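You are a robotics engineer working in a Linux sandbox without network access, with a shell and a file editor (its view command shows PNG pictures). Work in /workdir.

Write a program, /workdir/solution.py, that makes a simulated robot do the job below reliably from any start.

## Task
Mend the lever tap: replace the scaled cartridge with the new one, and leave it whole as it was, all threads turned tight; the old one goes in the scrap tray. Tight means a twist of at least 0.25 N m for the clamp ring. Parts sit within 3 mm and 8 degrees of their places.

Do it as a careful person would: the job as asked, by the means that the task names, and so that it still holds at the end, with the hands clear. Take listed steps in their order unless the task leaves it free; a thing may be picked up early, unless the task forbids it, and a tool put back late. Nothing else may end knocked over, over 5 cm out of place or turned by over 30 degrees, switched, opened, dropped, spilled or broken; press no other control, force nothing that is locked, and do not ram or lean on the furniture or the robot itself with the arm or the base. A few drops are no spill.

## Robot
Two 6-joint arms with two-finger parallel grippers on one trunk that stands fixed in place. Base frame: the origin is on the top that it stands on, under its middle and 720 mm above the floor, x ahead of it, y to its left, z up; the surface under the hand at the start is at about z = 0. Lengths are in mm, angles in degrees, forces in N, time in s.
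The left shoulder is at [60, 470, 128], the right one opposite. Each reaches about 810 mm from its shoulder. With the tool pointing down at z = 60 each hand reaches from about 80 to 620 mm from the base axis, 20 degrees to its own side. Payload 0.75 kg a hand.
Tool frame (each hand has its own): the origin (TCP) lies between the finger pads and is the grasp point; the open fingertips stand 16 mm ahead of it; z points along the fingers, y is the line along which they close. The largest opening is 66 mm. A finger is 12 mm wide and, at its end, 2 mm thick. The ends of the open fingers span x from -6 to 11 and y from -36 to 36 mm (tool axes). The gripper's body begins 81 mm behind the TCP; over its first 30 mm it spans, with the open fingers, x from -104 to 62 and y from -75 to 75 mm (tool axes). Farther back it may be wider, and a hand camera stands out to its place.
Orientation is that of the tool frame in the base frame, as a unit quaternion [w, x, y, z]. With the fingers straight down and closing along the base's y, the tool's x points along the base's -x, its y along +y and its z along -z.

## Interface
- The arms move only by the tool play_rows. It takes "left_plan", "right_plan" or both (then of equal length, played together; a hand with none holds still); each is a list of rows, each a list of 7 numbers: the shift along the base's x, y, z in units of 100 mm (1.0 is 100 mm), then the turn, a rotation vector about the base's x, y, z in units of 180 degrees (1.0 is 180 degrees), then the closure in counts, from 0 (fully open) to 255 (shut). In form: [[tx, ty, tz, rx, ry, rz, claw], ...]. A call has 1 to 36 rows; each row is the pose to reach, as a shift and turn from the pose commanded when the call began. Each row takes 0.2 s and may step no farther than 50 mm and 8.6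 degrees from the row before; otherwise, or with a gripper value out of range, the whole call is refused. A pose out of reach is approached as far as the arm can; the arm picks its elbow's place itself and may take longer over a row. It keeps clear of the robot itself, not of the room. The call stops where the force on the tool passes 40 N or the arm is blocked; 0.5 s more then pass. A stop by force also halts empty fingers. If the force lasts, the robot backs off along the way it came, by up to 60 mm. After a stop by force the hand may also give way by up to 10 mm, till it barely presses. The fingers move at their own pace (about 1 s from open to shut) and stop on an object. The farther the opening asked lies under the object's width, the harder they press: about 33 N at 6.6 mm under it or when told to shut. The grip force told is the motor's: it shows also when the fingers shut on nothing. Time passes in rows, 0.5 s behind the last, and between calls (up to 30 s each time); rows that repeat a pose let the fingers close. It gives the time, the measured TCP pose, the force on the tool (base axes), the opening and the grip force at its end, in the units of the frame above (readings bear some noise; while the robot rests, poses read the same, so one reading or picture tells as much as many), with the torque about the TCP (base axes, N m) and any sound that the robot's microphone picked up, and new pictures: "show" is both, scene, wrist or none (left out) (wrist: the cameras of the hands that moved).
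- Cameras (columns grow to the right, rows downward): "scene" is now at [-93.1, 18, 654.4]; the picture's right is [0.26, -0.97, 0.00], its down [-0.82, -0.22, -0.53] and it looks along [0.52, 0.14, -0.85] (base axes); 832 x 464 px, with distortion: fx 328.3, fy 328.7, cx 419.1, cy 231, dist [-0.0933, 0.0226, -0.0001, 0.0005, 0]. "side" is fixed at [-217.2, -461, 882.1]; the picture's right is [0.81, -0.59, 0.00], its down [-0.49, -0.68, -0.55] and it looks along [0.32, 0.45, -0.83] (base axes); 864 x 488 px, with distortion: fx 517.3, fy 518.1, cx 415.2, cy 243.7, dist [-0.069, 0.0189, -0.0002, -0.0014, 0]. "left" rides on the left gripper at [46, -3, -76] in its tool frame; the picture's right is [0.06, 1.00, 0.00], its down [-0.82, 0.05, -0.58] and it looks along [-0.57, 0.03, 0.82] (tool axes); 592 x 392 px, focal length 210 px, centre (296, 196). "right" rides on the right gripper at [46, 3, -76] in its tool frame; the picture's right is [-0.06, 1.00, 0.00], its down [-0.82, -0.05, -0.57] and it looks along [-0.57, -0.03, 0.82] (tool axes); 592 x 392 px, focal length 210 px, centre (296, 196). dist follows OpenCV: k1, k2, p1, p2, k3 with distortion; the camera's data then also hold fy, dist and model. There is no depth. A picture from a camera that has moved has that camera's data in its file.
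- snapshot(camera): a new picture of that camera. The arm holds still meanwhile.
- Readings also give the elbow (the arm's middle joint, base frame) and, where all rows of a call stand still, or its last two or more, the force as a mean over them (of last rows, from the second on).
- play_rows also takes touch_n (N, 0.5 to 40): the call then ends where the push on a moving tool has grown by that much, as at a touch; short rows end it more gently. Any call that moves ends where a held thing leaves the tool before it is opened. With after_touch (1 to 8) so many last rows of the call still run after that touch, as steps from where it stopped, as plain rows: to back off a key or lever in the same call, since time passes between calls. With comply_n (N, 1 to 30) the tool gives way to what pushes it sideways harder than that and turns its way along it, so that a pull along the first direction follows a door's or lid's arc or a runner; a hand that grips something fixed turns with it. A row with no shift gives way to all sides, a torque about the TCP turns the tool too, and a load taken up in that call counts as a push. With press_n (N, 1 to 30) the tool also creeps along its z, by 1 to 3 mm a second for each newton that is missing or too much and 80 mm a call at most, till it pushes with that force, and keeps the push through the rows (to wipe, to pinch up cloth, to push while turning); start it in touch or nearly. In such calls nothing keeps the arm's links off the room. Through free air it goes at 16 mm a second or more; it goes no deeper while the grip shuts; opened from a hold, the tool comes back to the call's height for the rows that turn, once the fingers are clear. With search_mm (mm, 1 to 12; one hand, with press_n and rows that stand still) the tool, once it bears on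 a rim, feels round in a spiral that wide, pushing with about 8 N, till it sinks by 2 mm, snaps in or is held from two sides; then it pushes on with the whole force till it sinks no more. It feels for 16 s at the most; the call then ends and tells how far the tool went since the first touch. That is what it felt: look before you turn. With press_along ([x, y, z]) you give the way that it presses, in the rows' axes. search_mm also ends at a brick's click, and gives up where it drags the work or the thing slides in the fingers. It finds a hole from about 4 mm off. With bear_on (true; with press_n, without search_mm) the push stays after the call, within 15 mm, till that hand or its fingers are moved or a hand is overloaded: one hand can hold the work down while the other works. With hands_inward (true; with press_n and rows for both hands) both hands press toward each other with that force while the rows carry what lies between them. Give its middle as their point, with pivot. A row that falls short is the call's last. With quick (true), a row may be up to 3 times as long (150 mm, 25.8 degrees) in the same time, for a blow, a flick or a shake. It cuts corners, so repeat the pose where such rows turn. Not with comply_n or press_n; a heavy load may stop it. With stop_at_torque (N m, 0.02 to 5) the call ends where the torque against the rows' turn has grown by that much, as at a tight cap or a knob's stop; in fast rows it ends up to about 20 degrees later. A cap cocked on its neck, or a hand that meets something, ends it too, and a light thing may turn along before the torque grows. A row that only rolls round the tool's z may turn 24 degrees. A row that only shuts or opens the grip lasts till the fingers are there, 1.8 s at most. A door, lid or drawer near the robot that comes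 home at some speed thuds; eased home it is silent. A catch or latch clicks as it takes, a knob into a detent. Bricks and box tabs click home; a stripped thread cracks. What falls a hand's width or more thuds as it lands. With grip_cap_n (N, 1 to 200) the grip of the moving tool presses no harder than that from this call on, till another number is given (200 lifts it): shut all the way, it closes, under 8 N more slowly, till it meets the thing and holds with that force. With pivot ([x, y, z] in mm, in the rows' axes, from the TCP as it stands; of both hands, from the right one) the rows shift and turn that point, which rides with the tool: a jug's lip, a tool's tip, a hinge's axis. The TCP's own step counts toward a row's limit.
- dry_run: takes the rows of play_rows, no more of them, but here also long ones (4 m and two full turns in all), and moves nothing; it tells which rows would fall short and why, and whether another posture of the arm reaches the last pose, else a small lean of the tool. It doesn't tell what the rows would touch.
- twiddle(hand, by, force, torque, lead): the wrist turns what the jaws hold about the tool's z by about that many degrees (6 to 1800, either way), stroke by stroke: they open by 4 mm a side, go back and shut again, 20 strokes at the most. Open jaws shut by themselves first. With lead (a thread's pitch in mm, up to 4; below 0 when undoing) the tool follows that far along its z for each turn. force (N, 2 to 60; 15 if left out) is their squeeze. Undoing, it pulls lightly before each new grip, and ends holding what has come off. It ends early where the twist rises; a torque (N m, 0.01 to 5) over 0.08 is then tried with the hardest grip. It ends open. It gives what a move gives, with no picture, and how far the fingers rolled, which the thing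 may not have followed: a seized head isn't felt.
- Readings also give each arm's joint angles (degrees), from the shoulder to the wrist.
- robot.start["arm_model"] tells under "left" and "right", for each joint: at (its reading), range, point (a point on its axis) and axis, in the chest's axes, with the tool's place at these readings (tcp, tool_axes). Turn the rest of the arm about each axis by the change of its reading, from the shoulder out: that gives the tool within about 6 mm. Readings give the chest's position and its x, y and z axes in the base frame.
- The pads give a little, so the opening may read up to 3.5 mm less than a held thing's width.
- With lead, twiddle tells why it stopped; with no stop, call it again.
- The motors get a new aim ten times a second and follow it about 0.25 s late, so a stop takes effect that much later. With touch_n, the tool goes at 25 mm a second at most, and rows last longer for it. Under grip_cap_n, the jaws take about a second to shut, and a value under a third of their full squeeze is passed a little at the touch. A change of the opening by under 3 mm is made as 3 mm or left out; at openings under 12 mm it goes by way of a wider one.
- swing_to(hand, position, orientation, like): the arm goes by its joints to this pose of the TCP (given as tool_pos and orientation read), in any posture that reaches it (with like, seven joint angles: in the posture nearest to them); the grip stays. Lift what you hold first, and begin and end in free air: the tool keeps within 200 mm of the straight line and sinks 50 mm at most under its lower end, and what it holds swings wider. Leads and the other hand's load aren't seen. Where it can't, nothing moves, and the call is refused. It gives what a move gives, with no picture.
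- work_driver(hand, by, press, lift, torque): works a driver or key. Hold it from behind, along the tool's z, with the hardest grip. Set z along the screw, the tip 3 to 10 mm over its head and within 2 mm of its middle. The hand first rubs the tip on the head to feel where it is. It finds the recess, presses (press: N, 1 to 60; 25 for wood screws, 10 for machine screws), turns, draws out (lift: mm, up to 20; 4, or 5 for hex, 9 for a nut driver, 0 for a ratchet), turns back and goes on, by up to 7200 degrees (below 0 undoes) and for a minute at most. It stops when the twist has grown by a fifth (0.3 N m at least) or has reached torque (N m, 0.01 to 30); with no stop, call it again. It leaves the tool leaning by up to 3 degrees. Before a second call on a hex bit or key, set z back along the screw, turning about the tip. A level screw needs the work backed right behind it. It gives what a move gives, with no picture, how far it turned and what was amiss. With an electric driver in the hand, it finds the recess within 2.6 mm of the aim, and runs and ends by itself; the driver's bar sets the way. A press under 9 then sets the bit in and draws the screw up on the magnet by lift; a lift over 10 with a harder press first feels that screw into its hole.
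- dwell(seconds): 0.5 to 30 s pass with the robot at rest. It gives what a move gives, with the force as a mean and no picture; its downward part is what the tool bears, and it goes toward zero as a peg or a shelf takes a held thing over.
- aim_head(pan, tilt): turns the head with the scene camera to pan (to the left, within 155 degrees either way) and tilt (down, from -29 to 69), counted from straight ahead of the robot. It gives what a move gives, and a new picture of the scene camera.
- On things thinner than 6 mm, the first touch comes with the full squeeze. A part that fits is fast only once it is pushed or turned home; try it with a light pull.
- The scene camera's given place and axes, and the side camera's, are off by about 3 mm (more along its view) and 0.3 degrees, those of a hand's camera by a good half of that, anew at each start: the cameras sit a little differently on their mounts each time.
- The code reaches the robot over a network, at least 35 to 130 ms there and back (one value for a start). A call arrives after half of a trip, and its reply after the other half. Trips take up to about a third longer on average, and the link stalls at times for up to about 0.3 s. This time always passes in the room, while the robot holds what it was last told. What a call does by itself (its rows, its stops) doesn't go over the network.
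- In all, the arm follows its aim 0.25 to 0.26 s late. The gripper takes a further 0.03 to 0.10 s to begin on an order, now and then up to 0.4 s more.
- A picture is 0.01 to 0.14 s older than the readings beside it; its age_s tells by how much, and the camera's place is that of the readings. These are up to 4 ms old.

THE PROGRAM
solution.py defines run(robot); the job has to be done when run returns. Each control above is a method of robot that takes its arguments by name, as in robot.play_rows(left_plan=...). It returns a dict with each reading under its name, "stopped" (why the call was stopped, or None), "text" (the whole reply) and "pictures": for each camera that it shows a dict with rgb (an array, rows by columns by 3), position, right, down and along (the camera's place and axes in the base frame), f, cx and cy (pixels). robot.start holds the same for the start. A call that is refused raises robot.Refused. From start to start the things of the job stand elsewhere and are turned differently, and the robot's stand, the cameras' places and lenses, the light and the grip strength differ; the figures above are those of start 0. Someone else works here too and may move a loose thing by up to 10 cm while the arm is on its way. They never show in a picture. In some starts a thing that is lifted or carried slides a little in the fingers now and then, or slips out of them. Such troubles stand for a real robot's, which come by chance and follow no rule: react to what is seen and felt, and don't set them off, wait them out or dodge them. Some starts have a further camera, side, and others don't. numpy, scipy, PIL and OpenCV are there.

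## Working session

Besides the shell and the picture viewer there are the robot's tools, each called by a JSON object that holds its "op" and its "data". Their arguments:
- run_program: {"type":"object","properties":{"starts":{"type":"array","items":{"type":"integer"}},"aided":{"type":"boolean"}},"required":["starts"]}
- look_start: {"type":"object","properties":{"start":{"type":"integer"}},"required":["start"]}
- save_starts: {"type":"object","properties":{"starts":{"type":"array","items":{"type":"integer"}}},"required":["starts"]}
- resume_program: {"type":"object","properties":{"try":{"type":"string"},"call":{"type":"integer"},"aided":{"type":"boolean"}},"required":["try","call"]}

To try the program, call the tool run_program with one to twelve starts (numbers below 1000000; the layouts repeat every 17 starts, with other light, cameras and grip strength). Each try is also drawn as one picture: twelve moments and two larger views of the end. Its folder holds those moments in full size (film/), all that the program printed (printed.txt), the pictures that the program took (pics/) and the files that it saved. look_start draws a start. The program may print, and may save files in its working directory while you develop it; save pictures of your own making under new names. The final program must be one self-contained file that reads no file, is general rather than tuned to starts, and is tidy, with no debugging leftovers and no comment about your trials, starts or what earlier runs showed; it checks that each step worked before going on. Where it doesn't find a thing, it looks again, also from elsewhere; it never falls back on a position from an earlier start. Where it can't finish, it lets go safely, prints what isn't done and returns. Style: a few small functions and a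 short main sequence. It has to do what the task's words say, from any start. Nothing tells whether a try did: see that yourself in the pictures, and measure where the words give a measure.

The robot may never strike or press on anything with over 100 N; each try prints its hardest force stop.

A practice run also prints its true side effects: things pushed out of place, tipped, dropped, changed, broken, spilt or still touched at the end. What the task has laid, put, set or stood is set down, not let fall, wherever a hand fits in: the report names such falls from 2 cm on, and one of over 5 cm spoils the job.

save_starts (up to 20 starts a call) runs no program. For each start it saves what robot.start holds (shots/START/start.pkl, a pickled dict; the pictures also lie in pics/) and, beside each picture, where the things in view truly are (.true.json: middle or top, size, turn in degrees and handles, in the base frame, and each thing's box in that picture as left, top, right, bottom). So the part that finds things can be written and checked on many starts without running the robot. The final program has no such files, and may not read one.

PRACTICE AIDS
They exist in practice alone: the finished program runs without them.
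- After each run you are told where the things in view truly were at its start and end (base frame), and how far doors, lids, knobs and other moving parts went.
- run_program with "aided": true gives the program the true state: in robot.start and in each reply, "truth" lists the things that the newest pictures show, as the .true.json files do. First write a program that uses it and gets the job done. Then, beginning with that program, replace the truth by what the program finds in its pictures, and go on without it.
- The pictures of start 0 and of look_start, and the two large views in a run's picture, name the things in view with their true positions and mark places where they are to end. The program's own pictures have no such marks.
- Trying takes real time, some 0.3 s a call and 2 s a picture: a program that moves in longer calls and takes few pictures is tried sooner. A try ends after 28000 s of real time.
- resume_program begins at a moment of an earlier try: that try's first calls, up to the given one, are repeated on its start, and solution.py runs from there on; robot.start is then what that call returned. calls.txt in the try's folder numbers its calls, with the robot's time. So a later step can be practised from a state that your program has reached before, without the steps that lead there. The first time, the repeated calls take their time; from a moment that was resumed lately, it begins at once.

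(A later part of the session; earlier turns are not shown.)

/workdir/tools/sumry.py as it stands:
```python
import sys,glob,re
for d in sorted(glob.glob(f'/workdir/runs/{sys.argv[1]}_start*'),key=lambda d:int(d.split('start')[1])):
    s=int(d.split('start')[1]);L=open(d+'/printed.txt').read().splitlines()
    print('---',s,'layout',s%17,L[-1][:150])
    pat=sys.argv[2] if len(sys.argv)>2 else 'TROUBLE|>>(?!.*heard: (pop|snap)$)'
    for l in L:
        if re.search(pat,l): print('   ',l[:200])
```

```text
#289 == press the dome cover on
#290 yaw dome cover 90.09 20.00
#293 sight dome cover 0.78 [258.9 -309.4 0.5] 0.09
#294 yaw dome cover 90.09 20.00
#297 close dome cover 0.74 [0.5 -0.5 -0.0 -0.0 0.0 -0.0]
#301 grasp dome cover 47.90 [1.4 0.4 0.8 0.1 -0.3 -0.2]
#305 held dome cover 0.77 [5.0 0.3 19.3] [1.0 0.3 0.8 0.0 0.8 -0.0]
#312 entry dome cover [0.1 0.5 -0.3 0.3 0.1 0.0]
#313 sink 10.69 9.24 [1.2 4.7 134.1] [0.2 2.7 4.3]
#314 sink 7.39 5.19 [1.0 4.3 130.8] [1.3 2.5 3.3]
#315 sink 4.19 1.89 [0.7 4.1 127.6] [0.4 1.8 4.2]
#316 sink 0.39 -1.31 [0.8 4.2 123.8] [0.5 1.4 3.3]
#323 inspect dome cover 0.70 [0.0 -0.6 0.2] -0.26
#328 press 13 [-0.2 4.6 34.0] [1.9 3.9 15.4] 
#329 press 16 [-0.2 4.5 34.0] [1.5 2.0 17.6] 
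#330 press 19 [-0.2 4.5 34.0] [1.2 1.4 19.8] 
#331 press 22 [-0.2 4.4 34.0] [0.8 0.0 23.2] 
#332   >> [173.2 -18.4 137.0] heard: snap
#332 press 25 [0.0 3.9 33.1] [0.1 -1.8 24.9] heard: snap
#339 inspect dome cover 0.70 [0.0 -0.8 -0.7] -0.26
#339 == press the handle on
#340 yaw handle 90.19 20.00
#343 sight handle 0.66 [48.3 -150.1 -0.8] 0.18
#344 yaw handle 90.18 20.00
#346 close handle 0.61 [0.8 -0.1 -0.3 0.0 -0.0 -0.4]
#349 grasp handle 41.40 [0.0 0.2 -0.6 -0.0 -0.1 0.2]
#353 held handle 0.56 [4.8 0.2 17.6] [0.8 0.2 -0.4 0.1 -0.4 -0.4]
#362 entry handle [0.4 -0.3 0.6 -0.1 -0.0 -0.4]
#363 sink 17.90 15.59 [1.2 6.8 159.4] [0.6 3.5 2.8]
#364 sink 14.68 12.40 [1.2 6.5 156.2] [0.7 3.5 2.8]
#365 sink 14.18 9.18 [1.1 6.4 155.7] [1.4 4.5 8.5]
#367 sink 10.37 5.39 [0.6 5.5 151.9] [0.4 0.4 4.5]
#369 sink 1.48 0.45 [0.5 5.4 143.0] [1.4 3.7 2.1]
#370 sink -1.12 -3.00 [0.4 5.5 140.4] [1.1 2.2 3.9]
#377 inspect handle 0.63 [-0.1 0.8 -0.9] -0.11
#383 press 13 [0.7 6.8 43.4] [2.7 7.1 13.1] 
#384 press 16 [0.7 6.8 43.3] [0.8 3.5 15.8] 
#385 press 19 [0.7 6.7 43.3] [0.6 2.2 18.0] 
#386 press 22 [0.7 6.6 43.4] [1.8 3.8 19.2] 
#387 press 25 [0.7 6.6 43.4] [1.5 2.1 22.7] 
#388 press 28 [0.7 6.6 43.3] [1.6 1.6 24.7] 
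#389   >> [173.8 -15.7 164.7] heard: snap
#389 press 31 [0.8 6.0 42.6] [0.9 -1.0 28.8] heard: snap
#394 inspect handle 0.61 [0.2 0.2 -2.0] -0.26
#394 == take the hands away
The tap is mended.

start 22: the program ran to its end; ended at 210 s after 121 calls; force stops 0; side effects: none; picture: runs/026_start22/film.png
truly, at the start (base frame, mm): new cartridge middle [35.0, -240.0, 37.0], turned -94.0 degrees; dome cover middle [173.0, -70.0, 113.0], turned -90.0 degrees; tap handle middle [173.0, -107.0, 139.0], turned -90.0 degrees; tap scrap top [188.0, 190.0, 4.0], turned -90.0 degrees; lever tap leaflet middle [427.0, -179.0, 133.0], turned -108.0 degrees
truly, at the end (base frame, mm): new cartridge middle [35.0, -240.0, 37.0], turned -94.0 degrees; clamp ring middle [-3.0, -312.0, 10.0], turned 60.0 degrees; dome cover middle [7.0, -141.0, 10.0], turned -89.0 degrees; tap handle middle [276.0, -468.0, 16.0], turned -89.0 degrees; scaled cartridge middle [173.0, -70.0, 104.0], turned -90.0 degrees; tap scrap top [188.0, 190.0, 4.0], turned -90.0 degrees; lever tap leaflet middle [427.0, -179.0, 133.0], turned -108.0 degrees; scrap tray middle [188.0, 190.0, 14.0], turned -90.0 degrees
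#0 == find the tap
#1 survey 0.64 [170.4 -67.3 -0.3] 0.36
#1 == clear the left hand
#2 == sight the tap with the right hand
#10 cal right [0.4 -1.6 1.3] [-1.1 0.2 -0.2 3.9 1.6 2.1] [166.3 -66.5 0.0] [[0.61, 0.72], [0.63, 0.81], [0.59, 0.6], [0.75, 0.55]]
#10 == pull the handle off
#13 inspect handle 0.67 [-0.2 0.1 -2.3] -0.33
#17 grasp handle 41.20 [0.2 0.3 -0.1 -0.0 -0.0 -0.1]
#18   >> [166.0 -63.6 167.0] heard: pop
#18 pull handle [-0.4 -1.5 28.4] 41.2 [-0.3 0.5 -5.6]
#19 parking handle [270.0 -430.0 0.0] 24.18
#22 down handle [0.1 1.2 0.3 0.0 0.0 0.2]
#25 sight handle 0.63 [270.1 -428.4 -1.0] -0.05
#25 == pull the dome cover off
#30 inspect dome cover 0.75 [0.2 -0.3 1.9] -1.21
#34 grasp dome cover 47.90 [-0.0 0.0 -1.6 0.1 0.1 0.0]
#35   >> [167.2 -65.3 171.0] heard: pop
#35 pull dome cover [1.0 -2.5 51.5] 47.9 [-0.1 0.9 -4.7]
#36 parking dome cover [0.0 -140.0 0.0] 18.61
#39 down dome cover [-0.2 1.3 -1.5 -0.1 -0.1 0.0]
#42 sight dome cover 0.79 [-0.0 -139.4 0.4] 0.03
#42 == unscrew the clamp ring
#45 inspect clamp ring 0.66 [0.1 -0.2 -0.1] -1.18
#51 undo [-0.1 0.5 120.7] [-0.1 -0.2 -0.1 0.4 -0.3 -0.4] 35.3 [3.8 12.0 -12.4]
#57 undo [0.8 -0.6 121.5] [-0.1 2.0 0.1 0.9 -0.1 -0.2] 35.3 [2.2 8.0 -16.7]
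#63 undo [-0.2 0.9 123.4] [-0.0 -0.8 -0.1 0.2 0.0 -0.3] 35.3 [0.7 4.6 -14.6]
#69 undo [0.7 -0.7 123.5] [0.1 2.2 -0.1 0.9 0.1 -0.2] 35.3 [0.4 4.5 -18.3]
#74 undo [-0.5 1.7 123.6] [-0.0 -2.1 0.0 0.0 -0.1 -0.1] 35.3 [-0.8 -4.2 -17.4]
#80 undo [0.5 -0.0 122.8] [-0.4 0.9 -0.0 0.9 -0.5 0.0] 35.3 [3.0 11.0 -14.2]
#84 undo [0.0 0.6 126.8] [0.0 -0.1 -0.0 0.0 0.0 -0.1] 35.3 [-1.6 -3.0 -18.6]
#90 undo [0.2 0.4 126.6] [0.0 0.2 -0.0 0.6 -0.0 -0.2] 35.3 [0.9 0.9 -20.0]
#95 undo [-0.4 1.2 127.4] [0.0 -1.3 0.1 -0.2 0.1 -0.3] 35.3 [-0.5 -4.0 -18.4]
#99 undo [-0.2 0.9 127.0] [-0.2 -0.8 4.1 -0.6 0.7 0.2] 35.3 [0.5 0.7 -6.0]
#102 parking clamp ring [-10.0 -310.0 0.0] 20.98
#105 down clamp ring [0.2 0.9 0.9 0.1 0.1 0.3]
#108 sight clamp ring 0.93 [-9.9 -309.8 0.7] 149.15
#108 == clear the right hand
#109 == sight the tap with the left hand
#117 cal left [3.2 3.5 0.4] [-0.1 -0.1 0.0 1.8 -0.5 1.0] [171.6 -70.7 0.0] [[0.76, 0.67], [0.71, 0.59], [0.77, 0.76], [0.73, 0.52]]
#117 == scrap the old cartridge
#117 TROUBLE the left hand cannot reach [172. -75. 169.]
Stopped: the left hand cannot reach [172. -75. 169.]. Not done: scrap the old cartridge, fit the new cartridge, screw the clamp ring tight, press the dome cover on, press the handle on, take the hands away.

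start 23: the program ran to its end; ended at 303 s after 194 calls; force stops 0; side effects: none; picture: runs/026_start23/film.png
truly, at the start (base frame, mm): new cartridge middle [34.0, -182.0, 37.0], turned -104.0 degrees; dome cover middle [173.0, -20.0, 113.0], turned -90.0 degrees; tap handle middle [173.0, -57.0, 139.0], turned -90.0 degrees; tap scrap top [188.0, 240.0, 4.0], turned -90.0 degrees; lever tap leaflet middle [417.0, -98.0, 133.0], turned -96.0 degrees; scrap tray middle [188.0, 240.0, 14.0], turned -90.0 degrees
truly, at the end (base frame, mm): new cartridge middle [173.0, -20.0, 104.0], turned -104.0 degrees; clamp ring middle [-3.0, -272.0, 10.0], turned 60.0 degrees; dome cover middle [88.0, -271.0, 10.0], turned -90.0 degrees; tap handle middle [238.0, -366.0, 16.0], turned -91.0 degrees; scaled cartridge middle [188.0, 241.0, 41.0], turned -89.0 degrees; tap scrap top [188.0, 240.0, 4.0], turned -90.0 degrees; scrap tray middle [188.0, 240.0, 14.0], turned -90.0 degrees; lever tap leaflet middle [417.0, -98.0, 133.0], turned -96.0 degrees
35.2 [-1.3 -2.0 -14.4]
#89 undo [-0.5 0.2 126.0] [-0.1 -1.0 -0.3 -0.0 0.4 -0.2] 35.2 [-1.2 -4.9 -18.5]
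#93 undo [0.1 -0.6 127.6] [-0.1 0.8 0.1 -0.6 0.8 0.1] 35.2 [-2.9 -7.8 -18.3]
#99 undo [-0.5 -0.3 127.2] [-0.0 -0.4 -0.1 0.1 0.2 -0.2] 35.2 [1.1 6.2 -12.1]
#105 undo [0.1 -0.8 127.3] [-0.8 -0.4 3.3 -0.1 0.3 0.1] 35.2 [0.4 1.7 -7.6]
#108 parking clamp ring [0.0 -270.0 0.0] 22.13
#111 down clamp ring [-0.2 -1.0 -0.4 -0.2 -0.4 0.2]
#114 sight clamp ring 0.91 [0.4 -271.9 -1.8] 149.65
#114 == clear the right hand
#115 == sight the tap with the left hand
#123 cal left [0.2 -1.2 2.8] [0.7 1.5 -1.5 -2.9 0.1 1.8] [175.2 -20.9 0.0] [[0.74, 0.69], [0.7, 0.69], [0.62, 0.72], [0.62, 0.52]]
#123 == scrap the old cartridge
#126 inspect old cartridge 0.78 [0.6 1.0 0.1] 0.71
#129 grasp old cartridge 22.50 [-0.1 1.4 -0.4 0.1 0.0 0.1]
#133 tray 0.53 [192.1 238.1 0.1] 0.84
#135 down old cartridge [0.9 0.2 2.3 0.2 0.2 0.1]
#139 tray 0.89 [191.0 237.1 2.8] [192.8 238.5 4.0]
#140 == fit the new cartridge
#145 rim 0.78 [-0.3 -0.2 -0.3]
#146 yaw new cartridge 90.00 20.00
#149 sight new cartridge 0.88 [36.2 -182.3 -0.4] 0.00
#150 yaw new cartridge 90.00 20.00
#152 close new cartridge 0.86 [0.4 0.1 -0.6 0.0 0.0 0.0]
#155 grasp new cartridge 22.50 [0.5 -1.5 -0.7 -0.4 -0.1 -0.3]
#159 held new cartridge 0.75 [3.1 -0.4 55.1] [-0.9 -0.4 0.1 -0.1 -0.1 0.0]
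#167 entry new cartridge [-0.6 0.1 -0.4 0.2 0.2 -0.1]
#168 sink 33.24 33.55 [-0.9 3.3 155.4] [1.6 8.3 2.0]
#169 sink 29.16 27.74 [-1.5 3.0 151.3] [0.3 3.9 2.6]
#170 sink 26.28 23.66 [-0.8 3.0 148.4] [0.1 3.3 2.9]
#171 sink 24.48 20.78 [-0.3 3.1 146.6] [0.3 1.0 3.6]
#172 sink 21.88 18.98 [-0.3 2.5 144.0] [1.3 1.7 3.3]
#173 sink 20.07 16.38 [-0.3 3.2 142.2] [0.3 1.3 3.5]
#174 sink 18.17 14.57 [-0.2 3.1 140.3] [0.2 1.3 2.8]
#175 sink 15.47 12.67 [-0.1 2.6 137.6] [-0.2 1.2 3.7]
#176 sink 13.67 9.97 [-0.2 2.5 135.8] [0.5 2.3 3.4]
#177 sink 11.97 8.17 [-0.3 2.8 134.1] [1.1 2.4 3.0]
#178 sink 9.68 6.47 [0.1 3.1 131.8] [1.5 2.5 3.3]
#179 sink 6.97 4.18 [0.1 2.6 129.1] [0.5 2.6 2.9]
#180 sink 4.98 1.47 [0.1 2.9 127.1] [-0.5 1.1 3.0]
#181 sink 3.38 -0.52 [0.3 2.8 125.5] [0.3 1.1 3.3]
#182 sink 1.48 -2.12 [0.3 2.9 123.6] [0.0 1.3 3.0]
#183 sink 0.58 -3.00 [0.2 2.9 122.7] [0.6 1.6 2.8]
#189 inspect new cartridge 0.87 [0.2 -0.7 3.1] 0.48
#189 TROUBLE the new cartridge is not seated
Stopped: the new cartridge is not seated. Not done: fit the new cartridge, screw the clamp ring tight, press the dome cover on, press the handle on, take the hands away.

start 24: the program ran to its end; ended at 596 s after 378 calls; force stops 0; side effects: none; picture: runs/026_start24/film.png
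truly, at the start (base frame, mm): new cartridge middle [158.0, -242.0, 37.0], turned -106.0 degrees; dome cover middle [173.0, -20.0, 113.0], turned -90.0 degrees; tap handle middle [173.0, -57.0, 139.0], turned -90.0 degrees; tap scrap top [188.0, 240.0, 4.0], turned -90.0 degrees; lever tap leaflet middle [464.0, -152.0, 133.0], turned -88.0 degrees; scrap tray middle [188.0, 240.0, 14.0], turned -90.0 degrees
truly, at the end (base frame, mm): new cartridge middle [173.0, -20.0, 104.0], turned -80.0 degrees; clamp ring middle [173.0, -20.0, 106.0], turned 63.0 degrees; dome cover middle [173.0, -20.0, 113.0], turned -90.0 degrees; tap handle middle [172.0, -57.0, 139.0], turned -91.0 degrees; scaled cartridge middle [186.0, 244.0, 41.0], turned -89.0 degrees; tap scrap top [188.0, 240.0, 4.0], turned -90.0 degrees; scrap tray middle [188.0, 240.0, 14.0], turned -90.0 degrees; lever tap leaflet middle [464.0, -152.0, 133.0], turned -88.0 degrees
ew [-0.9 0.8 124.7] -28.72 [0.5 -0.3 0.2] 35.2
#232 screw [-0.6 0.5 124.9] -28.51 [0.2 0.2 0.2] 35.2
#239 screw [-1.2 0.8 123.7] -28.41 [0.5 -0.1 0.2] 35.2
#243 screw [-0.5 0.6 125.3] -28.61 [-0.2 0.3 0.1] 35.2
#249 screw [-0.9 0.6 124.8] -28.63 [-0.2 0.1 0.2] 35.2
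#254 screw [-0.2 0.3 122.9] -27.94 [0.3 -0.4 0.2] 35.2
#260 screw [0.5 0.3 125.9] -27.60 [0.4 -0.2 0.2] 35.2
#265 screw [-0.9 0.6 120.0] -27.05 [0.3 0.2 0.2] 35.2
#272 snug [-0.1 0.2 0.2] -26.30
#273 snug [0.1 0.1 0.7] -26.52
#281 inspect clamp ring 0.81 [-0.5 0.5 0.3] 34.90
#281 == press the dome cover on
#282 yaw dome cover 89.55 19.99
#285 sight dome cover 0.79 [310.9 -209.9 0.3] -0.45
#286 yaw dome cover 89.55 19.99
#289 close dome cover 0.81 [0.2 -0.5 -0.2 -0.0 -0.0 0.0]
#292 grasp dome cover 47.80 [0.2 -1.3 -0.6 0.0 0.1 -0.0]
#296 held dome cover 0.84 [3.4 -0.2 17.9] [-0.6 -0.2 -0.6 -0.1 0.5 -0.0]
#302 entry dome cover [0.2 -0.1 -0.1 0.1 -0.1 0.1]
#303 sink 10.16 9.36 [-0.0 3.4 132.1] [-0.3 1.8 5.1]
#304 sink 6.06 4.66 [0.3 3.6 128.0] [0.2 0.5 3.2]
#305 sink 1.27 0.56 [0.0 3.1 123.2] [0.6 1.7 3.2]
#306 sink -0.51 -3.00 [0.2 3.4 121.5] [-0.1 2.3 9.0]
#313 inspect dome cover 0.81 [0.4 0.1 1.2] 0.91
#317 press 13 [-0.6 4.8 33.7] [1.2 0.0 11.8] 
#318 press 16 [-0.7 4.8 33.7] [0.3 -0.7 13.9] 
#319 press 19 [-0.7 4.7 33.7] [1.4 2.0 17.1] 
#320 press 22 [-0.7 4.6 33.7] [1.3 -1.3 19.3] 
#321   >> [179.8 -13.9 137.1] heard: snap
#321 press 25 [-1.0 4.1 32.8] [0.1 -3.5 23.1] heard: snap
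#327 inspect dome cover 0.72 [0.1 -0.1 -0.2] 0.91
#327 == press the handle on
#328 yaw handle 89.72 20.00
#331 sight handle 0.66 [59.6 -142.2 -0.5] 0.04
#332 yaw handle 90.04 20.00
#336 close handle 0.61 [0.1 -0.1 -1.1 0.0 -0.0 -0.1]
#340 grasp handle 41.20 [0.8 -0.0 -0.4 -0.1 -0.1 0.1]
#344 held handle 0.53 [3.8 -0.2 17.1] [-0.2 -0.2 -0.9 -0.2 -1.3 0.1]
#350 entry handle [0.2 -0.3 -0.2 -0.1 -0.0 0.2]
#351 sink 14.01 14.78 [-0.2 4.0 155.0] [1.7 3.6 1.8]
#352 sink 8.39 8.51 [-0.3 4.3 149.4] [0.9 0.4 2.6]
#353 sink 2.99 2.89 [-0.1 3.9 144.0] [2.0 2.8 2.5]
#354 sink -1.00 -2.51 [-0.1 4.6 140.0] [1.9 5.2 6.6]
#361 inspect handle 0.63 [-0.1 0.5 -0.4] 0.78
#367 press 13 [0.9 3.8 42.7] [1.5 3.7 14.1] 
#368 press 16 [0.9 3.8 42.7] [1.2 2.3 16.4] 
#369 press 19 [0.9 3.7 42.9] [0.1 1.6 17.7] 
#370 press 22 [0.9 3.6 42.8] [0.2 -0.6 20.7] 
#371   >> [181.0 -14.5 164.4] heard: snap
#371 press 25 [0.6 3.3 41.9] [1.5 -0.2 21.4] heard: snap
#377 inspect handle 0.63 [-0.1 0.4 -2.2] 0.54
#377 == take the hands away
The tap is mended.

start 25: the program ran to its end; ended at 598 s after 381 calls; force stops 0; side effects: none; picture: runs/026_start25/film.png
truly, at the start (base frame, mm): new cartridge middle [71.0, -221.0, 37.0], turned -34.0 degrees; dome cover middle [123.0, 30.0, 113.0], turned -90.0 degrees; tap handle middle [123.0, -7.0, 139.0], turned -90.0 degrees; tap scrap top [138.0, 290.0, 4.0], turned -90.0 degrees; lever tap leaflet middle [405.0, 55.0, 133.0], turned -92.0 degrees; scrap tray middle [138.0, 290.0, 14.0], turned -90.0 degrees
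truly, at the end (base frame, mm): new cartridge middle [123.0, 30.0, 104.0], turned -34.0 degrees; dome cover middle [123.0, 30.0, 113.0], turned -93.0 degrees; tap handle middle [246.0, -220.0, 16.0], turned -87.0 degrees; scaled cartridge middle [138.0, 291.0, 41.0], turned -89.0 degrees; tap scrap top [138.0, 290.0, 4.0], turned -90.0 degrees; scrap tray middle [138.0, 290.0, 14.0], turned -90.0 degrees; lever tap leaflet middle [405.0, 55.0, 133.0], turned -92.0 degrees
0.4 25.4] [0.2 0.4 -0.4 0.1 0.2 -0.0]
#246 entry clamp ring [-0.0 0.5 0.8 0.1 0.1 -0.0]
#247 sink 17.88 16.81 [0.6 1.2 143.8] [-0.3 9.8 6.1]
#248 sink 18.14 12.38 [0.6 0.9 144.0] [0.0 9.2 11.5]
#250 sink 1.18 3.89 [0.6 -0.1 127.1] [0.5 3.3 2.7]
#251 sink -1.12 -3.00 [0.9 0.0 124.8] [0.5 2.5 11.5]
#253 screw [0.3 1.0 124.5] -29.88 [0.1 0.2 0.1] 35.3
#258 screw [1.4 0.4 123.3] -30.03 [0.7 -0.1 0.1] 35.3
#263 screw [-0.8 1.7 123.0] -29.88 [0.6 0.1 0.1] 35.5
#270 screw [1.4 0.4 124.7] -30.50 [0.3 0.1 0.1] 35.3
#275 screw [1.6 0.2 120.2] -30.70 [0.1 0.1 0.2] 35.3
#279 screw [0.4 0.9 121.9] -30.23 [0.5 0.2 0.1] 35.3
#285 screw [1.5 0.5 124.2] -30.26 [0.2 -0.0 0.1] 35.3
#291 screw [0.7 1.0 122.0] -30.25 [0.7 -0.1 0.1] 35.3
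#300 snug [0.4 -0.2 0.2] -28.95
#301 snug [0.1 -0.1 0.4] -28.95
#302 snug [0.2 0.1 0.8] -29.54
#308 inspect clamp ring 0.79 [-0.1 0.1 -0.4] 30.44
#308 == press the dome cover on
#309 yaw dome cover 90.48 19.99
#312 sight dome cover 0.82 [-1.6 -149.3 2.2] 0.48
#313 yaw dome cover 90.48 19.99
#315 close dome cover 0.81 [0.7 -0.0 -0.9 0.0 -0.0 -0.0]
#317 grasp dome cover 47.90 [0.8 -1.1 -1.0 -0.2 -0.2 0.2]
#321 held dome cover 0.84 [3.0 0.4 17.8] [-1.0 0.4 -0.7 0.2 -0.2 -0.0]
#331 entry dome cover [0.6 0.3 0.8 -0.0 -0.1 -0.0]
#332 sink 11.65 10.27 [1.3 4.9 133.4] [1.0 8.6 8.8]
#333 sink 10.32 6.15 [1.4 5.3 132.1] [1.9 7.1 11.6]
#334 sink 9.91 4.82 [1.4 5.6 131.6] [1.0 5.8 11.5]
#336 sink 2.15 -2.35 [1.3 3.6 123.9] [0.7 3.0 9.9]
#343 inspect dome cover 0.75 [-0.2 -0.1 1.6] -0.38
#350 press 13 [0.7 3.6 33.4] [0.1 -2.0 5.5] 
#351 press 16 [0.7 3.8 33.4] [0.8 4.8 12.9] 
#352 press 19 [0.7 3.6 33.4] [0.9 6.0 14.3] 
#353 press 22 [0.7 3.6 33.4] [1.0 -0.9 15.4] 
#354 press 25 [0.7 3.6 33.4] [0.5 1.1 18.9] 
#355 press 28 [0.7 3.6 33.4] [0.9 2.1 20.1] 
#356 press 31 [0.7 3.5 33.4] [0.0 0.2 23.2] 
#357 press 34 [0.8 3.4 33.4] [0.5 0.3 26.1] 
#358   >> [127.8 32.0 137.9] heard: snap
#358 press 37 [0.4 2.7 32.5] [0.4 -4.3 27.8] heard: snap
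#362 inspect dome cover 0.73 [0.0 -0.2 0.5] -0.38
#362 == press the handle on
#363 yaw handle 89.85 20.00
#366 sight handle 0.65 [250.6 -186.4 1.8] -0.57
#367 yaw handle 89.43 20.00
#369 close handle 0.62 [0.1 -0.4 0.7 -0.0 -0.0 -0.3]
#373 grasp handle 41.20 [-1.4 0.3 -0.5 0.2 0.2 0.2]
#375   >> [248.4 -183.8 143.8] stopped in row 4 (right hand): the held thing left the tool
#375 TROUBLE the handle slipped out of the fingers
Stopped: the handle slipped out of the fingers. Not done: press the handle on, take the hands away.

start 26: the program ran to its end; ended at 295 s after 190 calls; force stops 0; side effects: none; picture: runs/026_start26/film.png
truly, at the start (base frame, mm): new cartridge middle [38.0, -253.0, 37.0], turned 86.0 degrees; dome cover middle [123.0, 30.0, 113.0], turned -90.0 degrees; tap handle middle [123.0, -7.0, 139.0], turned -90.0 degrees; tap scrap top [138.0, 290.0, 4.0], turned -90.0 degrees; lever tap leaflet middle [414.0, 100.0, 133.0], turned -107.0 degrees; scrap tray middle [138.0, 290.0, 14.0], turned -90.0 degrees
truly, at the end (base frame, mm): new cartridge middle [123.0, 30.0, 104.0], turned 85.0 degrees; clamp ring middle [343.0, -178.0, 10.0], turned 61.0 degrees; dome cover middle [-5.0, -149.0, 10.0], turned -99.0 degrees; tap handle middle [244.0, -185.0, 16.0], turned -90.0 degrees; scaled cartridge middle [137.0, 290.0, 41.0], turned -88.0 degrees; tap scrap top [138.0, 290.0, 4.0], turned -90.0 degrees; scrap tray middle [138.0, 290.0, 14.0], turned -90.0 degrees; lever tap leaflet middle [430.0, 95.0, 133.0], turned -103.0 degrees
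.8 -9.1 -16.6]
#61 undo [0.2 -0.7 123.6] [-0.1 -0.1 0.0 0.1 0.0 0.1] 35.3 [-0.9 -8.0 -14.8]
#66 undo [-0.1 -0.7 122.0] [-0.0 -0.5 -0.2 -0.1 0.0 -0.1] 35.3 [0.7 0.4 -10.1]
#72 undo [-0.0 -0.6 124.5] [-0.3 -0.5 -0.1 0.6 -0.3 -0.3] 35.3 [0.2 -8.4 -12.1]
#77 undo [-0.3 -0.3 125.3] [0.2 -0.6 0.3 -0.2 0.4 -0.2] 35.3 [-1.8 -9.3 -15.2]
#84 undo [0.2 -1.3 125.7] [0.1 1.0 0.1 -0.0 0.4 -0.3] 35.3 [-0.9 -5.4 -15.4]
#91 undo [0.4 -1.0 128.1] [-0.2 0.7 0.0 0.1 0.6 -0.2] 35.3 [-0.6 -3.0 -10.1]
#97 undo [-0.3 -0.3 127.0] [-0.0 -0.6 -0.3 -0.4 0.4 0.1] 35.3 [-1.0 -9.2 -13.1]
#104 undo [1.2 -2.9 125.7] [0.0 3.9 1.5 0.9 0.1 0.1] 35.3 [-0.4 9.1 -7.3]
#107 parking clamp ring [350.0 -180.0 0.0] 25.33
#110 down clamp ring [-1.5 0.7 -0.8 0.3 -0.2 0.3]
#113 sight clamp ring 0.91 [349.0 -181.2 -0.2] 150.87
#113 == clear the right hand
#114 == sight the tap with the left hand
#122 cal left [2.2 -1.3 -2.8] [0.2 0.8 -0.9 -0.1 -1.4 1.9] [127.7 27.3 0.0] [[0.71, 0.71], [0.7, 0.72], [0.58, 0.59], [0.58, 0.46]]
#122 == scrap the old cartridge
#125 inspect old cartridge 0.83 [0.5 1.2 1.0] 0.11
#129 grasp old cartridge 22.70 [-0.2 -0.2 -1.2 0.2 0.3 -0.1]
#133 tray 0.47 [144.1 287.9 1.2] 0.11
#135 down old cartridge [-0.5 -0.8 1.7 -0.1 -0.1 -0.0]
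#139 tray 0.86 [144.2 288.4 2.5] [143.7 286.9 4.0]
#140 == fit the new cartridge
#145 rim 0.73 [-0.3 -0.5 -1.1]
#146 yaw new cartridge 90.00 20.00
#149 sight new cartridge 0.85 [42.7 -254.1 0.4] 0.00
#150 yaw new cartridge 90.00 20.00
#152 close new cartridge 0.83 [0.0 0.1 -1.1 0.0 0.0 0.0]
#157 grasp new cartridge 22.40 [0.2 1.0 1.0 0.5 0.0 -0.1]
#161 held new cartridge 0.80 [5.9 -0.2 56.0] [1.9 -0.2 1.0 -0.2 0.7 0.0]
#168 entry new cartridge [0.1 0.4 -0.2 -0.3 -0.0 -0.2]
#169 sink 35.10 33.79 [-0.2 5.8 158.2] [0.0 2.7 2.8]
#170 sink 31.10 29.60 [-0.1 5.9 154.2] [-0.1 1.9 2.8]
#171 sink 27.60 25.60 [-0.2 6.3 150.7] [-0.1 2.1 2.4]
#172 sink 23.39 22.10 [0.0 5.9 146.5] [0.8 -2.0 3.3]
#173 sink 18.50 17.89 [0.0 5.7 141.6] [-0.4 0.9 3.9]
#174 sink 13.90 13.00 [-0.3 5.6 137.0] [-0.2 0.0 3.3]
#175 sink 9.20 8.40 [0.1 5.8 132.3] [0.8 0.7 3.5]
#176 sink 5.00 3.70 [-0.0 5.7 128.1] [1.0 0.3 2.0]
#177 sink 0.80 -0.50 [0.1 5.5 123.9] [1.1 1.9 6.2]
#178 sink 0.80 -3.00 [0.1 5.4 123.9] [1.2 6.1 11.8]
#185 inspect new cartridge 0.85 [0.1 0.1 3.0] -0.53
#185 TROUBLE the new cartridge is not seated
Stopped: the new cartridge is not seated. Not done: fit the new cartridge, screw the clamp ring tight, press the dome cover on, press the handle on, take the hands away.

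start 27: the program ran to its end; ended at 565 s after 346 calls; force stops 0; side effects: none; picture: runs/026_start27/film.png
truly, at the start (base frame, mm): new cartridge middle [141.0, -245.0, 37.0], turned -66.0 degrees; dome cover middle [173.0, -70.0, 113.0], turned -90.0 degrees; tap handle middle [173.0, -107.0, 139.0], turned -90.0 degrees; tap scrap top [188.0, 190.0, 4.0], turned -90.0 degrees; lever tap leaflet middle [432.0, -174.0, 133.0], turned -102.0 degrees; scrap tray middle [188.0, 190.0, 14.0], turned -90.0 degrees
truly, at the end (base frame, mm): new cartridge middle [173.0, -70.0, 104.0], turned 15.0 degrees; clamp ring middle [173.0, -70.0, 106.0], turned 61.0 degrees; dome cover middle [173.0, -70.0, 113.0], turned -97.0 degrees; tap handle middle [173.0, -107.0, 139.0], turned -90.0 degrees; scaled cartridge middle [190.0, 186.0, 41.0], turned -90.0 degrees; tap scrap top [188.0, 190.0, 4.0], turned -90.0 degrees; scrap tray middle [188.0, 190.0, 14.0], turned -90.0 degrees; lever tap leaflet middle [432.0, -174.0, 133.0], turned -102.0 degrees
 [-0.1 0.2 0.1] 35.4
#225 screw [-0.7 1.2 125.0] -30.84 [0.0 0.2 0.2] 35.4
#229 screw [0.0 1.1 124.9] -30.84 [0.0 0.1 0.1] 35.4
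#234 screw [1.4 0.2 125.3] -30.84 [0.2 -0.2 0.2] 35.2
#238 screw [0.4 0.8 122.4] -31.20 [-0.1 0.2 0.1] 35.2
#243 screw [-0.7 1.2 122.7] -30.95 [-0.2 0.2 0.1] 35.4
#247 screw [-0.7 1.2 122.1] -30.73 [0.0 0.2 0.1] 35.4
#253 snug [0.2 0.1 0.2] -29.53
#254 snug [0.2 0.2 0.5] -29.65
#255 snug [-0.1 -0.0 0.7] -29.90
#260 inspect clamp ring 0.79 [0.1 0.1 0.3] 30.27
#260 == press the dome cover on
#261 yaw dome cover 89.97 20.00
#263 sight dome cover 0.76 [268.7 -429.5 0.3] -0.03
#264 yaw dome cover 89.97 20.00
#267 close dome cover 0.80 [0.5 0.2 -0.1 -0.0 0.0 0.0]
#271 grasp dome cover 47.80 [-0.0 0.1 0.0 0.4 -0.3 0.3]
#274 held dome cover 0.85 [4.5 0.0 18.8] [0.5 0.0 0.3 -0.2 0.6 -0.0]
#279 entry dome cover [-0.5 -0.4 0.2 0.0 0.2 -0.1]
#280 sink 12.37 9.69 [-0.5 5.4 135.2] [0.4 1.2 4.2]
#281 sink 11.17 6.87 [-0.3 5.6 134.0] [1.0 -0.8 6.4]
#282 sink 11.07 5.67 [-0.3 5.6 133.9] [1.0 -0.7 8.0]
#284 sink 10.36 5.16 [-0.5 6.0 133.2] [1.0 1.5 6.7]
#286 sink 3.47 0.67 [-0.7 4.9 126.3] [1.9 0.7 4.0]
#287 sink 0.67 -2.03 [-0.3 4.6 123.5] [0.4 0.7 3.6]
#294 inspect dome cover 0.83 [-0.3 -0.2 1.2] -1.14
#300 press 13 [-0.5 4.4 34.1] [0.2 -0.7 13.6] 
#301 press 16 [-0.5 4.5 34.1] [0.5 0.4 17.8] 
#302 press 19 [-0.5 4.5 34.1] [0.3 -1.5 20.2] 
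#303 press 22 [-0.5 4.5 34.0] [-0.5 -3.0 25.0] 
#304   >> [171.9 -66.4 137.9] heard: snap
#304 press 25 [-0.5 3.5 33.3] [-1.2 -5.7 26.2] heard: snap
#308 inspect dome cover 0.74 [-0.1 -0.4 0.1] -1.14
#308 == press the handle on
#309 yaw handle 89.92 20.00
#311 sight handle 0.66 [39.6 -160.4 -1.3] -0.30
#312 yaw handle 89.70 20.00
#315 close handle 0.64 [0.5 -0.2 1.1 0.0 -0.0 0.2]
#318 grasp handle 41.30 [0.5 -0.2 0.6 0.1 -0.1 0.1]
#321 held handle 0.57 [3.9 0.3 19.2] [-0.1 0.3 1.2 0.2 -0.6 0.8]
#323 entry handle [0.2 0.1 0.2 -0.1 0.0 0.2]
#324 sink 14.12 15.22 [0.1 3.8 157.3] [0.1 2.1 2.3]
#325 sink 8.12 8.62 [0.1 4.3 151.3] [-0.5 1.6 3.3]
#326 sink 2.32 2.62 [0.1 4.3 145.5] [-0.2 0.0 2.5]
#327 sink -0.89 -3.00 [0.5 4.9 142.3] [0.5 3.1 6.3]
#333 inspect handle 0.60 [0.1 0.4 -0.4] -0.57
#338 press 13 [0.8 3.9 42.8] [1.2 -0.9 17.1] 
#339 press 16 [0.8 3.8 42.9] [0.8 -1.4 21.2] 
#340 press 19 [0.8 3.7 42.9] [1.5 -0.5 23.9] 
#341   >> [173.0 -66.5 165.0] heard: snap
#341 press 22 [0.2 3.2 41.9] [0.4 -5.2 28.1] heard: snap
#345 inspect handle 0.64 [-0.2 0.2 -1.9] -0.67
#345 == take the hands away
The tap is mended.

start 28: the program ran to its end; ended at 324 s after 201 calls; force stops 0; side effects: none; picture: runs/026_start28/film.png
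truly, at the start (base frame, mm): new cartridge middle [220.0, -221.0, 37.0], turned 77.0 degrees; dome cover middle [123.0, -20.0, 113.0], turned -90.0 degrees; tap handle middle [123.0, -57.0, 139.0], turned -90.0 degrees; tap scrap top [138.0, 240.0, 4.0], turned -90.0 degrees; lever tap leaflet middle [425.0, -29.0, 133.0], turned -77.0 degrees; scrap tray middle [138.0, 240.0, 14.0], turned -90.0 degrees
truly, at the end (base frame, mm): new cartridge middle [123.0, -20.0, 104.0], turned 77.0 degrees; clamp ring middle [200.0, -320.0, 10.0], turned 60.0 degrees; dome cover middle [268.0, -139.0, 10.0], turned -90.0 degrees; tap handle middle [-1.0, -187.0, 16.0], turned -91.0 degrees; scaled cartridge middle [138.0, 241.0, 41.0], turned -89.0 degrees; tap scrap top [138.0, 240.0, 4.0], turned -90.0 degrees; scrap tray middle [138.0, 240.0, 14.0], turned -90.0 degrees; lever tap leaflet middle [425.0, -29.0, 133.0], turned -77.0 degrees
2 undo [0.8 -0.8 121.2] [-0.0 3.0 0.0 0.7 0.2 -0.1] 35.1 [0.6 4.0 -16.2]
#67 undo [0.5 -0.7 122.9] [0.1 2.7 0.1 0.4 0.3 -0.5] 35.1 [-1.5 -1.0 -20.5]
#73 undo [0.7 -0.5 123.6] [-0.3 2.3 0.2 0.9 -0.1 -0.3] 35.1 [1.5 7.7 -13.5]
#79 undo [0.5 0.1 123.8] [0.1 1.6 0.1 0.5 0.2 -0.2] 35.1 [-0.7 1.7 -15.8]
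#85 undo [0.4 0.2 124.9] [0.0 1.5 0.0 -0.7 0.7 0.3] 35.4 [-1.9 -6.1 -13.1]
#91 undo [0.3 0.1 124.7] [-0.1 1.1 0.2 0.6 -0.1 -0.2] 35.1 [1.9 5.3 -14.9]
#97 undo [0.9 -1.3 126.3] [0.2 3.8 -0.0 0.8 0.4 -0.9] 35.1 [-1.5 -1.3 -20.2]
#104 undo [0.7 -0.7 126.4] [0.1 3.0 -0.2 0.9 -0.2 -0.1] 35.1 [1.8 7.9 -11.4]
#110 undo [0.1 0.2 128.4] [0.5 -0.2 4.7 -0.3 0.5 -0.2] 35.4 [-1.1 -2.7 -6.5]
#113 parking clamp ring [200.0 -320.0 0.0] 27.25
#116 down clamp ring [1.1 1.9 1.5 0.0 0.3 0.1]
#119 sight clamp ring 0.90 [201.4 -319.5 -0.5] -150.43
#119 == clear the right hand
#120 == sight the tap with the left hand
#128 cal left [0.5 0.1 -1.0] [-0.3 0.3 -1.0 2.0 -2.8 -0.6] [128.7 -23.8 0.0] [[0.69, 0.78], [0.67, 0.68], [0.64, 0.63], [0.45, 0.43]]
#128 == scrap the old cartridge
#131 inspect old cartridge 0.81 [1.4 -0.1 0.0] -2.18
#138 grasp old cartridge 22.60 [-0.5 -1.2 0.6 -0.2 -0.1 0.3]
#142 tray 0.65 [147.4 234.5 1.2] -1.92
#144 down old cartridge [1.3 -0.9 3.2 0.1 -0.1 -0.1]
#148 tray 0.91 [147.8 234.0 3.1] [148.8 233.6 4.0]
#149 == fit the new cartridge
#155 rim 0.72 [-0.0 -0.3 -0.3]
#156 yaw new cartridge 78.00 19.64
#159 sight new cartridge 0.87 [220.2 -221.3 0.3] -0.00
#160 yaw new cartridge 90.00 20.00
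#164 close new cartridge 0.83 [0.7 0.2 -0.5 0.0 0.0 0.0]
#168 grasp new cartridge 22.60 [0.9 -1.0 -1.2 0.0 -0.0 0.1]
#172 held new cartridge 0.77 [3.1 -0.0 54.5] [-0.9 -0.0 -0.5 -0.3 -0.1 -0.0]
#179 entry new cartridge [-0.1 0.5 -0.6 0.2 -0.1 0.1]
#180 sink 34.35 33.36 [0.0 4.6 155.8] [-0.1 2.7 3.9]
#181 sink 29.26 28.85 [-0.3 3.7 150.7] [0.0 2.6 3.6]
#182 sink 25.16 23.76 [-0.3 3.6 146.6] [-0.3 2.2 3.9]
#183 sink 19.36 19.66 [-0.2 3.7 140.8] [0.2 2.4 2.9]
#184 sink 15.17 13.86 [-0.4 4.0 136.6] [0.5 0.6 3.6]
#185 sink 10.47 9.67 [-0.0 3.4 131.9] [-0.2 1.7 3.2]
#186 sink 6.37 4.97 [-0.1 3.5 127.8] [0.5 1.9 2.8]
#187 sink 2.57 0.87 [-0.1 3.6 124.0] [0.1 1.9 3.5]
#188 sink 0.17 -2.93 [-0.2 4.0 121.6] [0.2 4.1 8.8]
#196 inspect new cartridge 0.83 [-0.1 -0.7 2.9] -0.14
#196 TROUBLE the new cartridge is not seated
Stopped: the new cartridge is not seated. Not done: fit the new cartridge, screw the clamp ring tight, press the dome cover on, press the handle on, take the hands away.

start 29: the program ran to its end; ended at 134 s after 71 calls; force stops 0; side effects: none; picture: runs/026_start29/film.png
truly, at the start (base frame, mm): new cartridge middle [62.0, -56.0, 37.0], turned 88.0 degrees; dome cover middle [173.0, 30.0, 113.0], turned -90.0 degrees; tap handle middle [173.0, -7.0, 139.0], turned -90.0 degrees; tap scrap top [188.0, 290.0, 4.0], turned -90.0 degrees; scrap tray middle [188.0, 290.0, 14.0], turned -90.0 degrees; lever tap leaflet middle [443.0, -62.0, 133.0], turned -107.0 degrees
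truly, at the end (base frame, mm): new cartridge middle [62.0, -56.0, 37.0], turned 88.0 degrees; clamp ring middle [173.0, 30.0, 107.0], turned 149.0 degrees; dome cover middle [240.0, -278.0, 10.0], turned -101.0 degrees; tap handle middle [45.0, -184.0, 16.0], turned -91.0 degrees; scaled cartridge middle [173.0, 30.0, 104.0], turned -90.0 degrees; tap scrap top [188.0, 290.0, 4.0], turned -90.0 degrees; scrap tray middle [188.0, 290.0, 14.0], turned -90.0 degrees; lever tap leaflet middle [443.0, -62.0, 133.0], turned -107.0 degrees
#0 == find the tap
#1 survey 0.64 [174.1 32.6 -0.2] 0.20
#1 == clear the left hand
#2 == sight the tap with the right hand
#10 cal right [-0.2 -1.3 0.9] [-0.9 -0.3 -0.1 2.3 -0.2 1.6] [173.8 31.0 0.0] [[0.64, 0.73], [0.62, 0.82], [0.61, 0.75], [0.64, 0.59]]
#10 == pull the handle off
#13 inspect handle 0.62 [0.3 -0.2 -2.8] 1.76
#17 grasp handle 41.30 [0.9 -0.6 0.4 -0.0 -0.0 -0.2]
#18   >> [174.5 34.4 168.1] heard: pop
#18 pull handle [-0.3 0.2 29.5] 41.3 [-2.5 -12.1 -6.7]
#19 parking handle [50.0 -150.0 0.0] 25.40
#22 down handle [-1.5 1.7 -2.8 0.1 -0.1 0.3]
#25 sight handle 0.61 [48.0 -148.8 -1.0] -0.15
#25 == pull the dome cover off
#30 inspect dome cover 0.70 [0.3 -0.6 1.4] 0.88
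#34 grasp dome cover 47.90 [0.9 0.9 -0.4 0.1 -0.1 0.2]
#35   >> [174.4 36.3 175.5] heard: pop
#35 pull dome cover [-0.7 1.3 55.8] 47.9 [-3.6 -14.0 -4.9]
#36 parking dome cover [240.0 -280.0 0.0] 26.38
#39 down dome cover [1.4 2.4 0.3 0.2 0.0 0.1]
#42 sight dome cover 0.76 [240.8 -278.4 0.9] 0.08
#42 == unscrew the clamp ring
#47 inspect clamp ring 0.63 [0.1 0.1 0.5] 59.71
#54 undo [1.1 -0.6 123.0] [0.4 2.3 -0.0 0.1 0.6 0.2] 35.3 [-1.7 -4.4 -13.0]
#61 undo [0.3 0.9 124.8] [0.1 -0.6 -0.2 -0.3 0.5 -0.2] 35.3 [-1.9 -9.0 -9.7]
#66 TROUBLE the fingers missed the clamp ring's flats
Stopped: the fingers missed the clamp ring's flats. Not done: unscrew the clamp ring, clear the right hand, sight the tap with the left hand, scrap the old cartridge, fit the new cartridge, screw the clamp ring tight, press the dome cover on, press the handle on, take the hands away.
```

```bash
cd /workdir; python3 tools/sumry.py 026
```

```text
--- 18 layout 1 Stopped: the fingers missed the clamp ring's flats. Not done: unscrew the clamp ring, clear the right hand, sight the tap with the left hand, scrap th
    #110 TROUBLE the fingers missed the clamp ring's flats
--- 19 layout 2 Stopped: the right hand did not get to [124.  31. 163.]. Not done: fit the new cartridge, screw the clamp ring tight, press the dome cover on, press t
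    #179 TROUBLE the right hand did not get to [124.  31. 163.]
--- 20 layout 3 The tap is mended.
--- 21 layout 4 The tap is mended.
--- 22 layout 5 Stopped: the left hand cannot reach [172. -75. 169.]. Not done: scrap the old cartridge, fit the new cartridge, screw the clamp ring tight, press the 
    #117 TROUBLE the left hand cannot reach [172. -75. 169.]
--- 23 layout 6 Stopped: the new cartridge is not seated. Not done: fit the new cartridge, screw the clamp ring tight, press the dome cover on, press the handle on, t
    #189 TROUBLE the new cartridge is not seated
--- 24 layout 7 The tap is mended.
--- 25 layout 8 Stopped: the handle slipped out of the fingers. Not done: press the handle on, take the hands away.
    #375   >> [248.4 -183.8 143.8] stopped in row 4 (right hand): the held thing left the tool
    #375 TROUBLE the handle slipped out of the fingers
--- 26 layout 9 Stopped: the new cartridge is not seated. Not done: fit the new cartridge, screw the clamp ring tight, press the dome cover on, press the handle on, t
    #185 TROUBLE the new cartridge is not seated
--- 27 layout 10 The tap is mended.
--- 28 layout 11 Stopped: the new cartridge is not seated. Not done: fit the new cartridge, screw the clamp ring tight, press the dome cover on, press the handle on, t
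    #196 TROUBLE the new cartridge is not seated
--- 29 layout 12 Stopped: the fingers missed the clamp ring's flats. Not done: unscrew the clamp ring, clear the right hand, sight the tap with the left hand, scrap th
    #66 TROUBLE the fingers missed the clamp ring's flats
```

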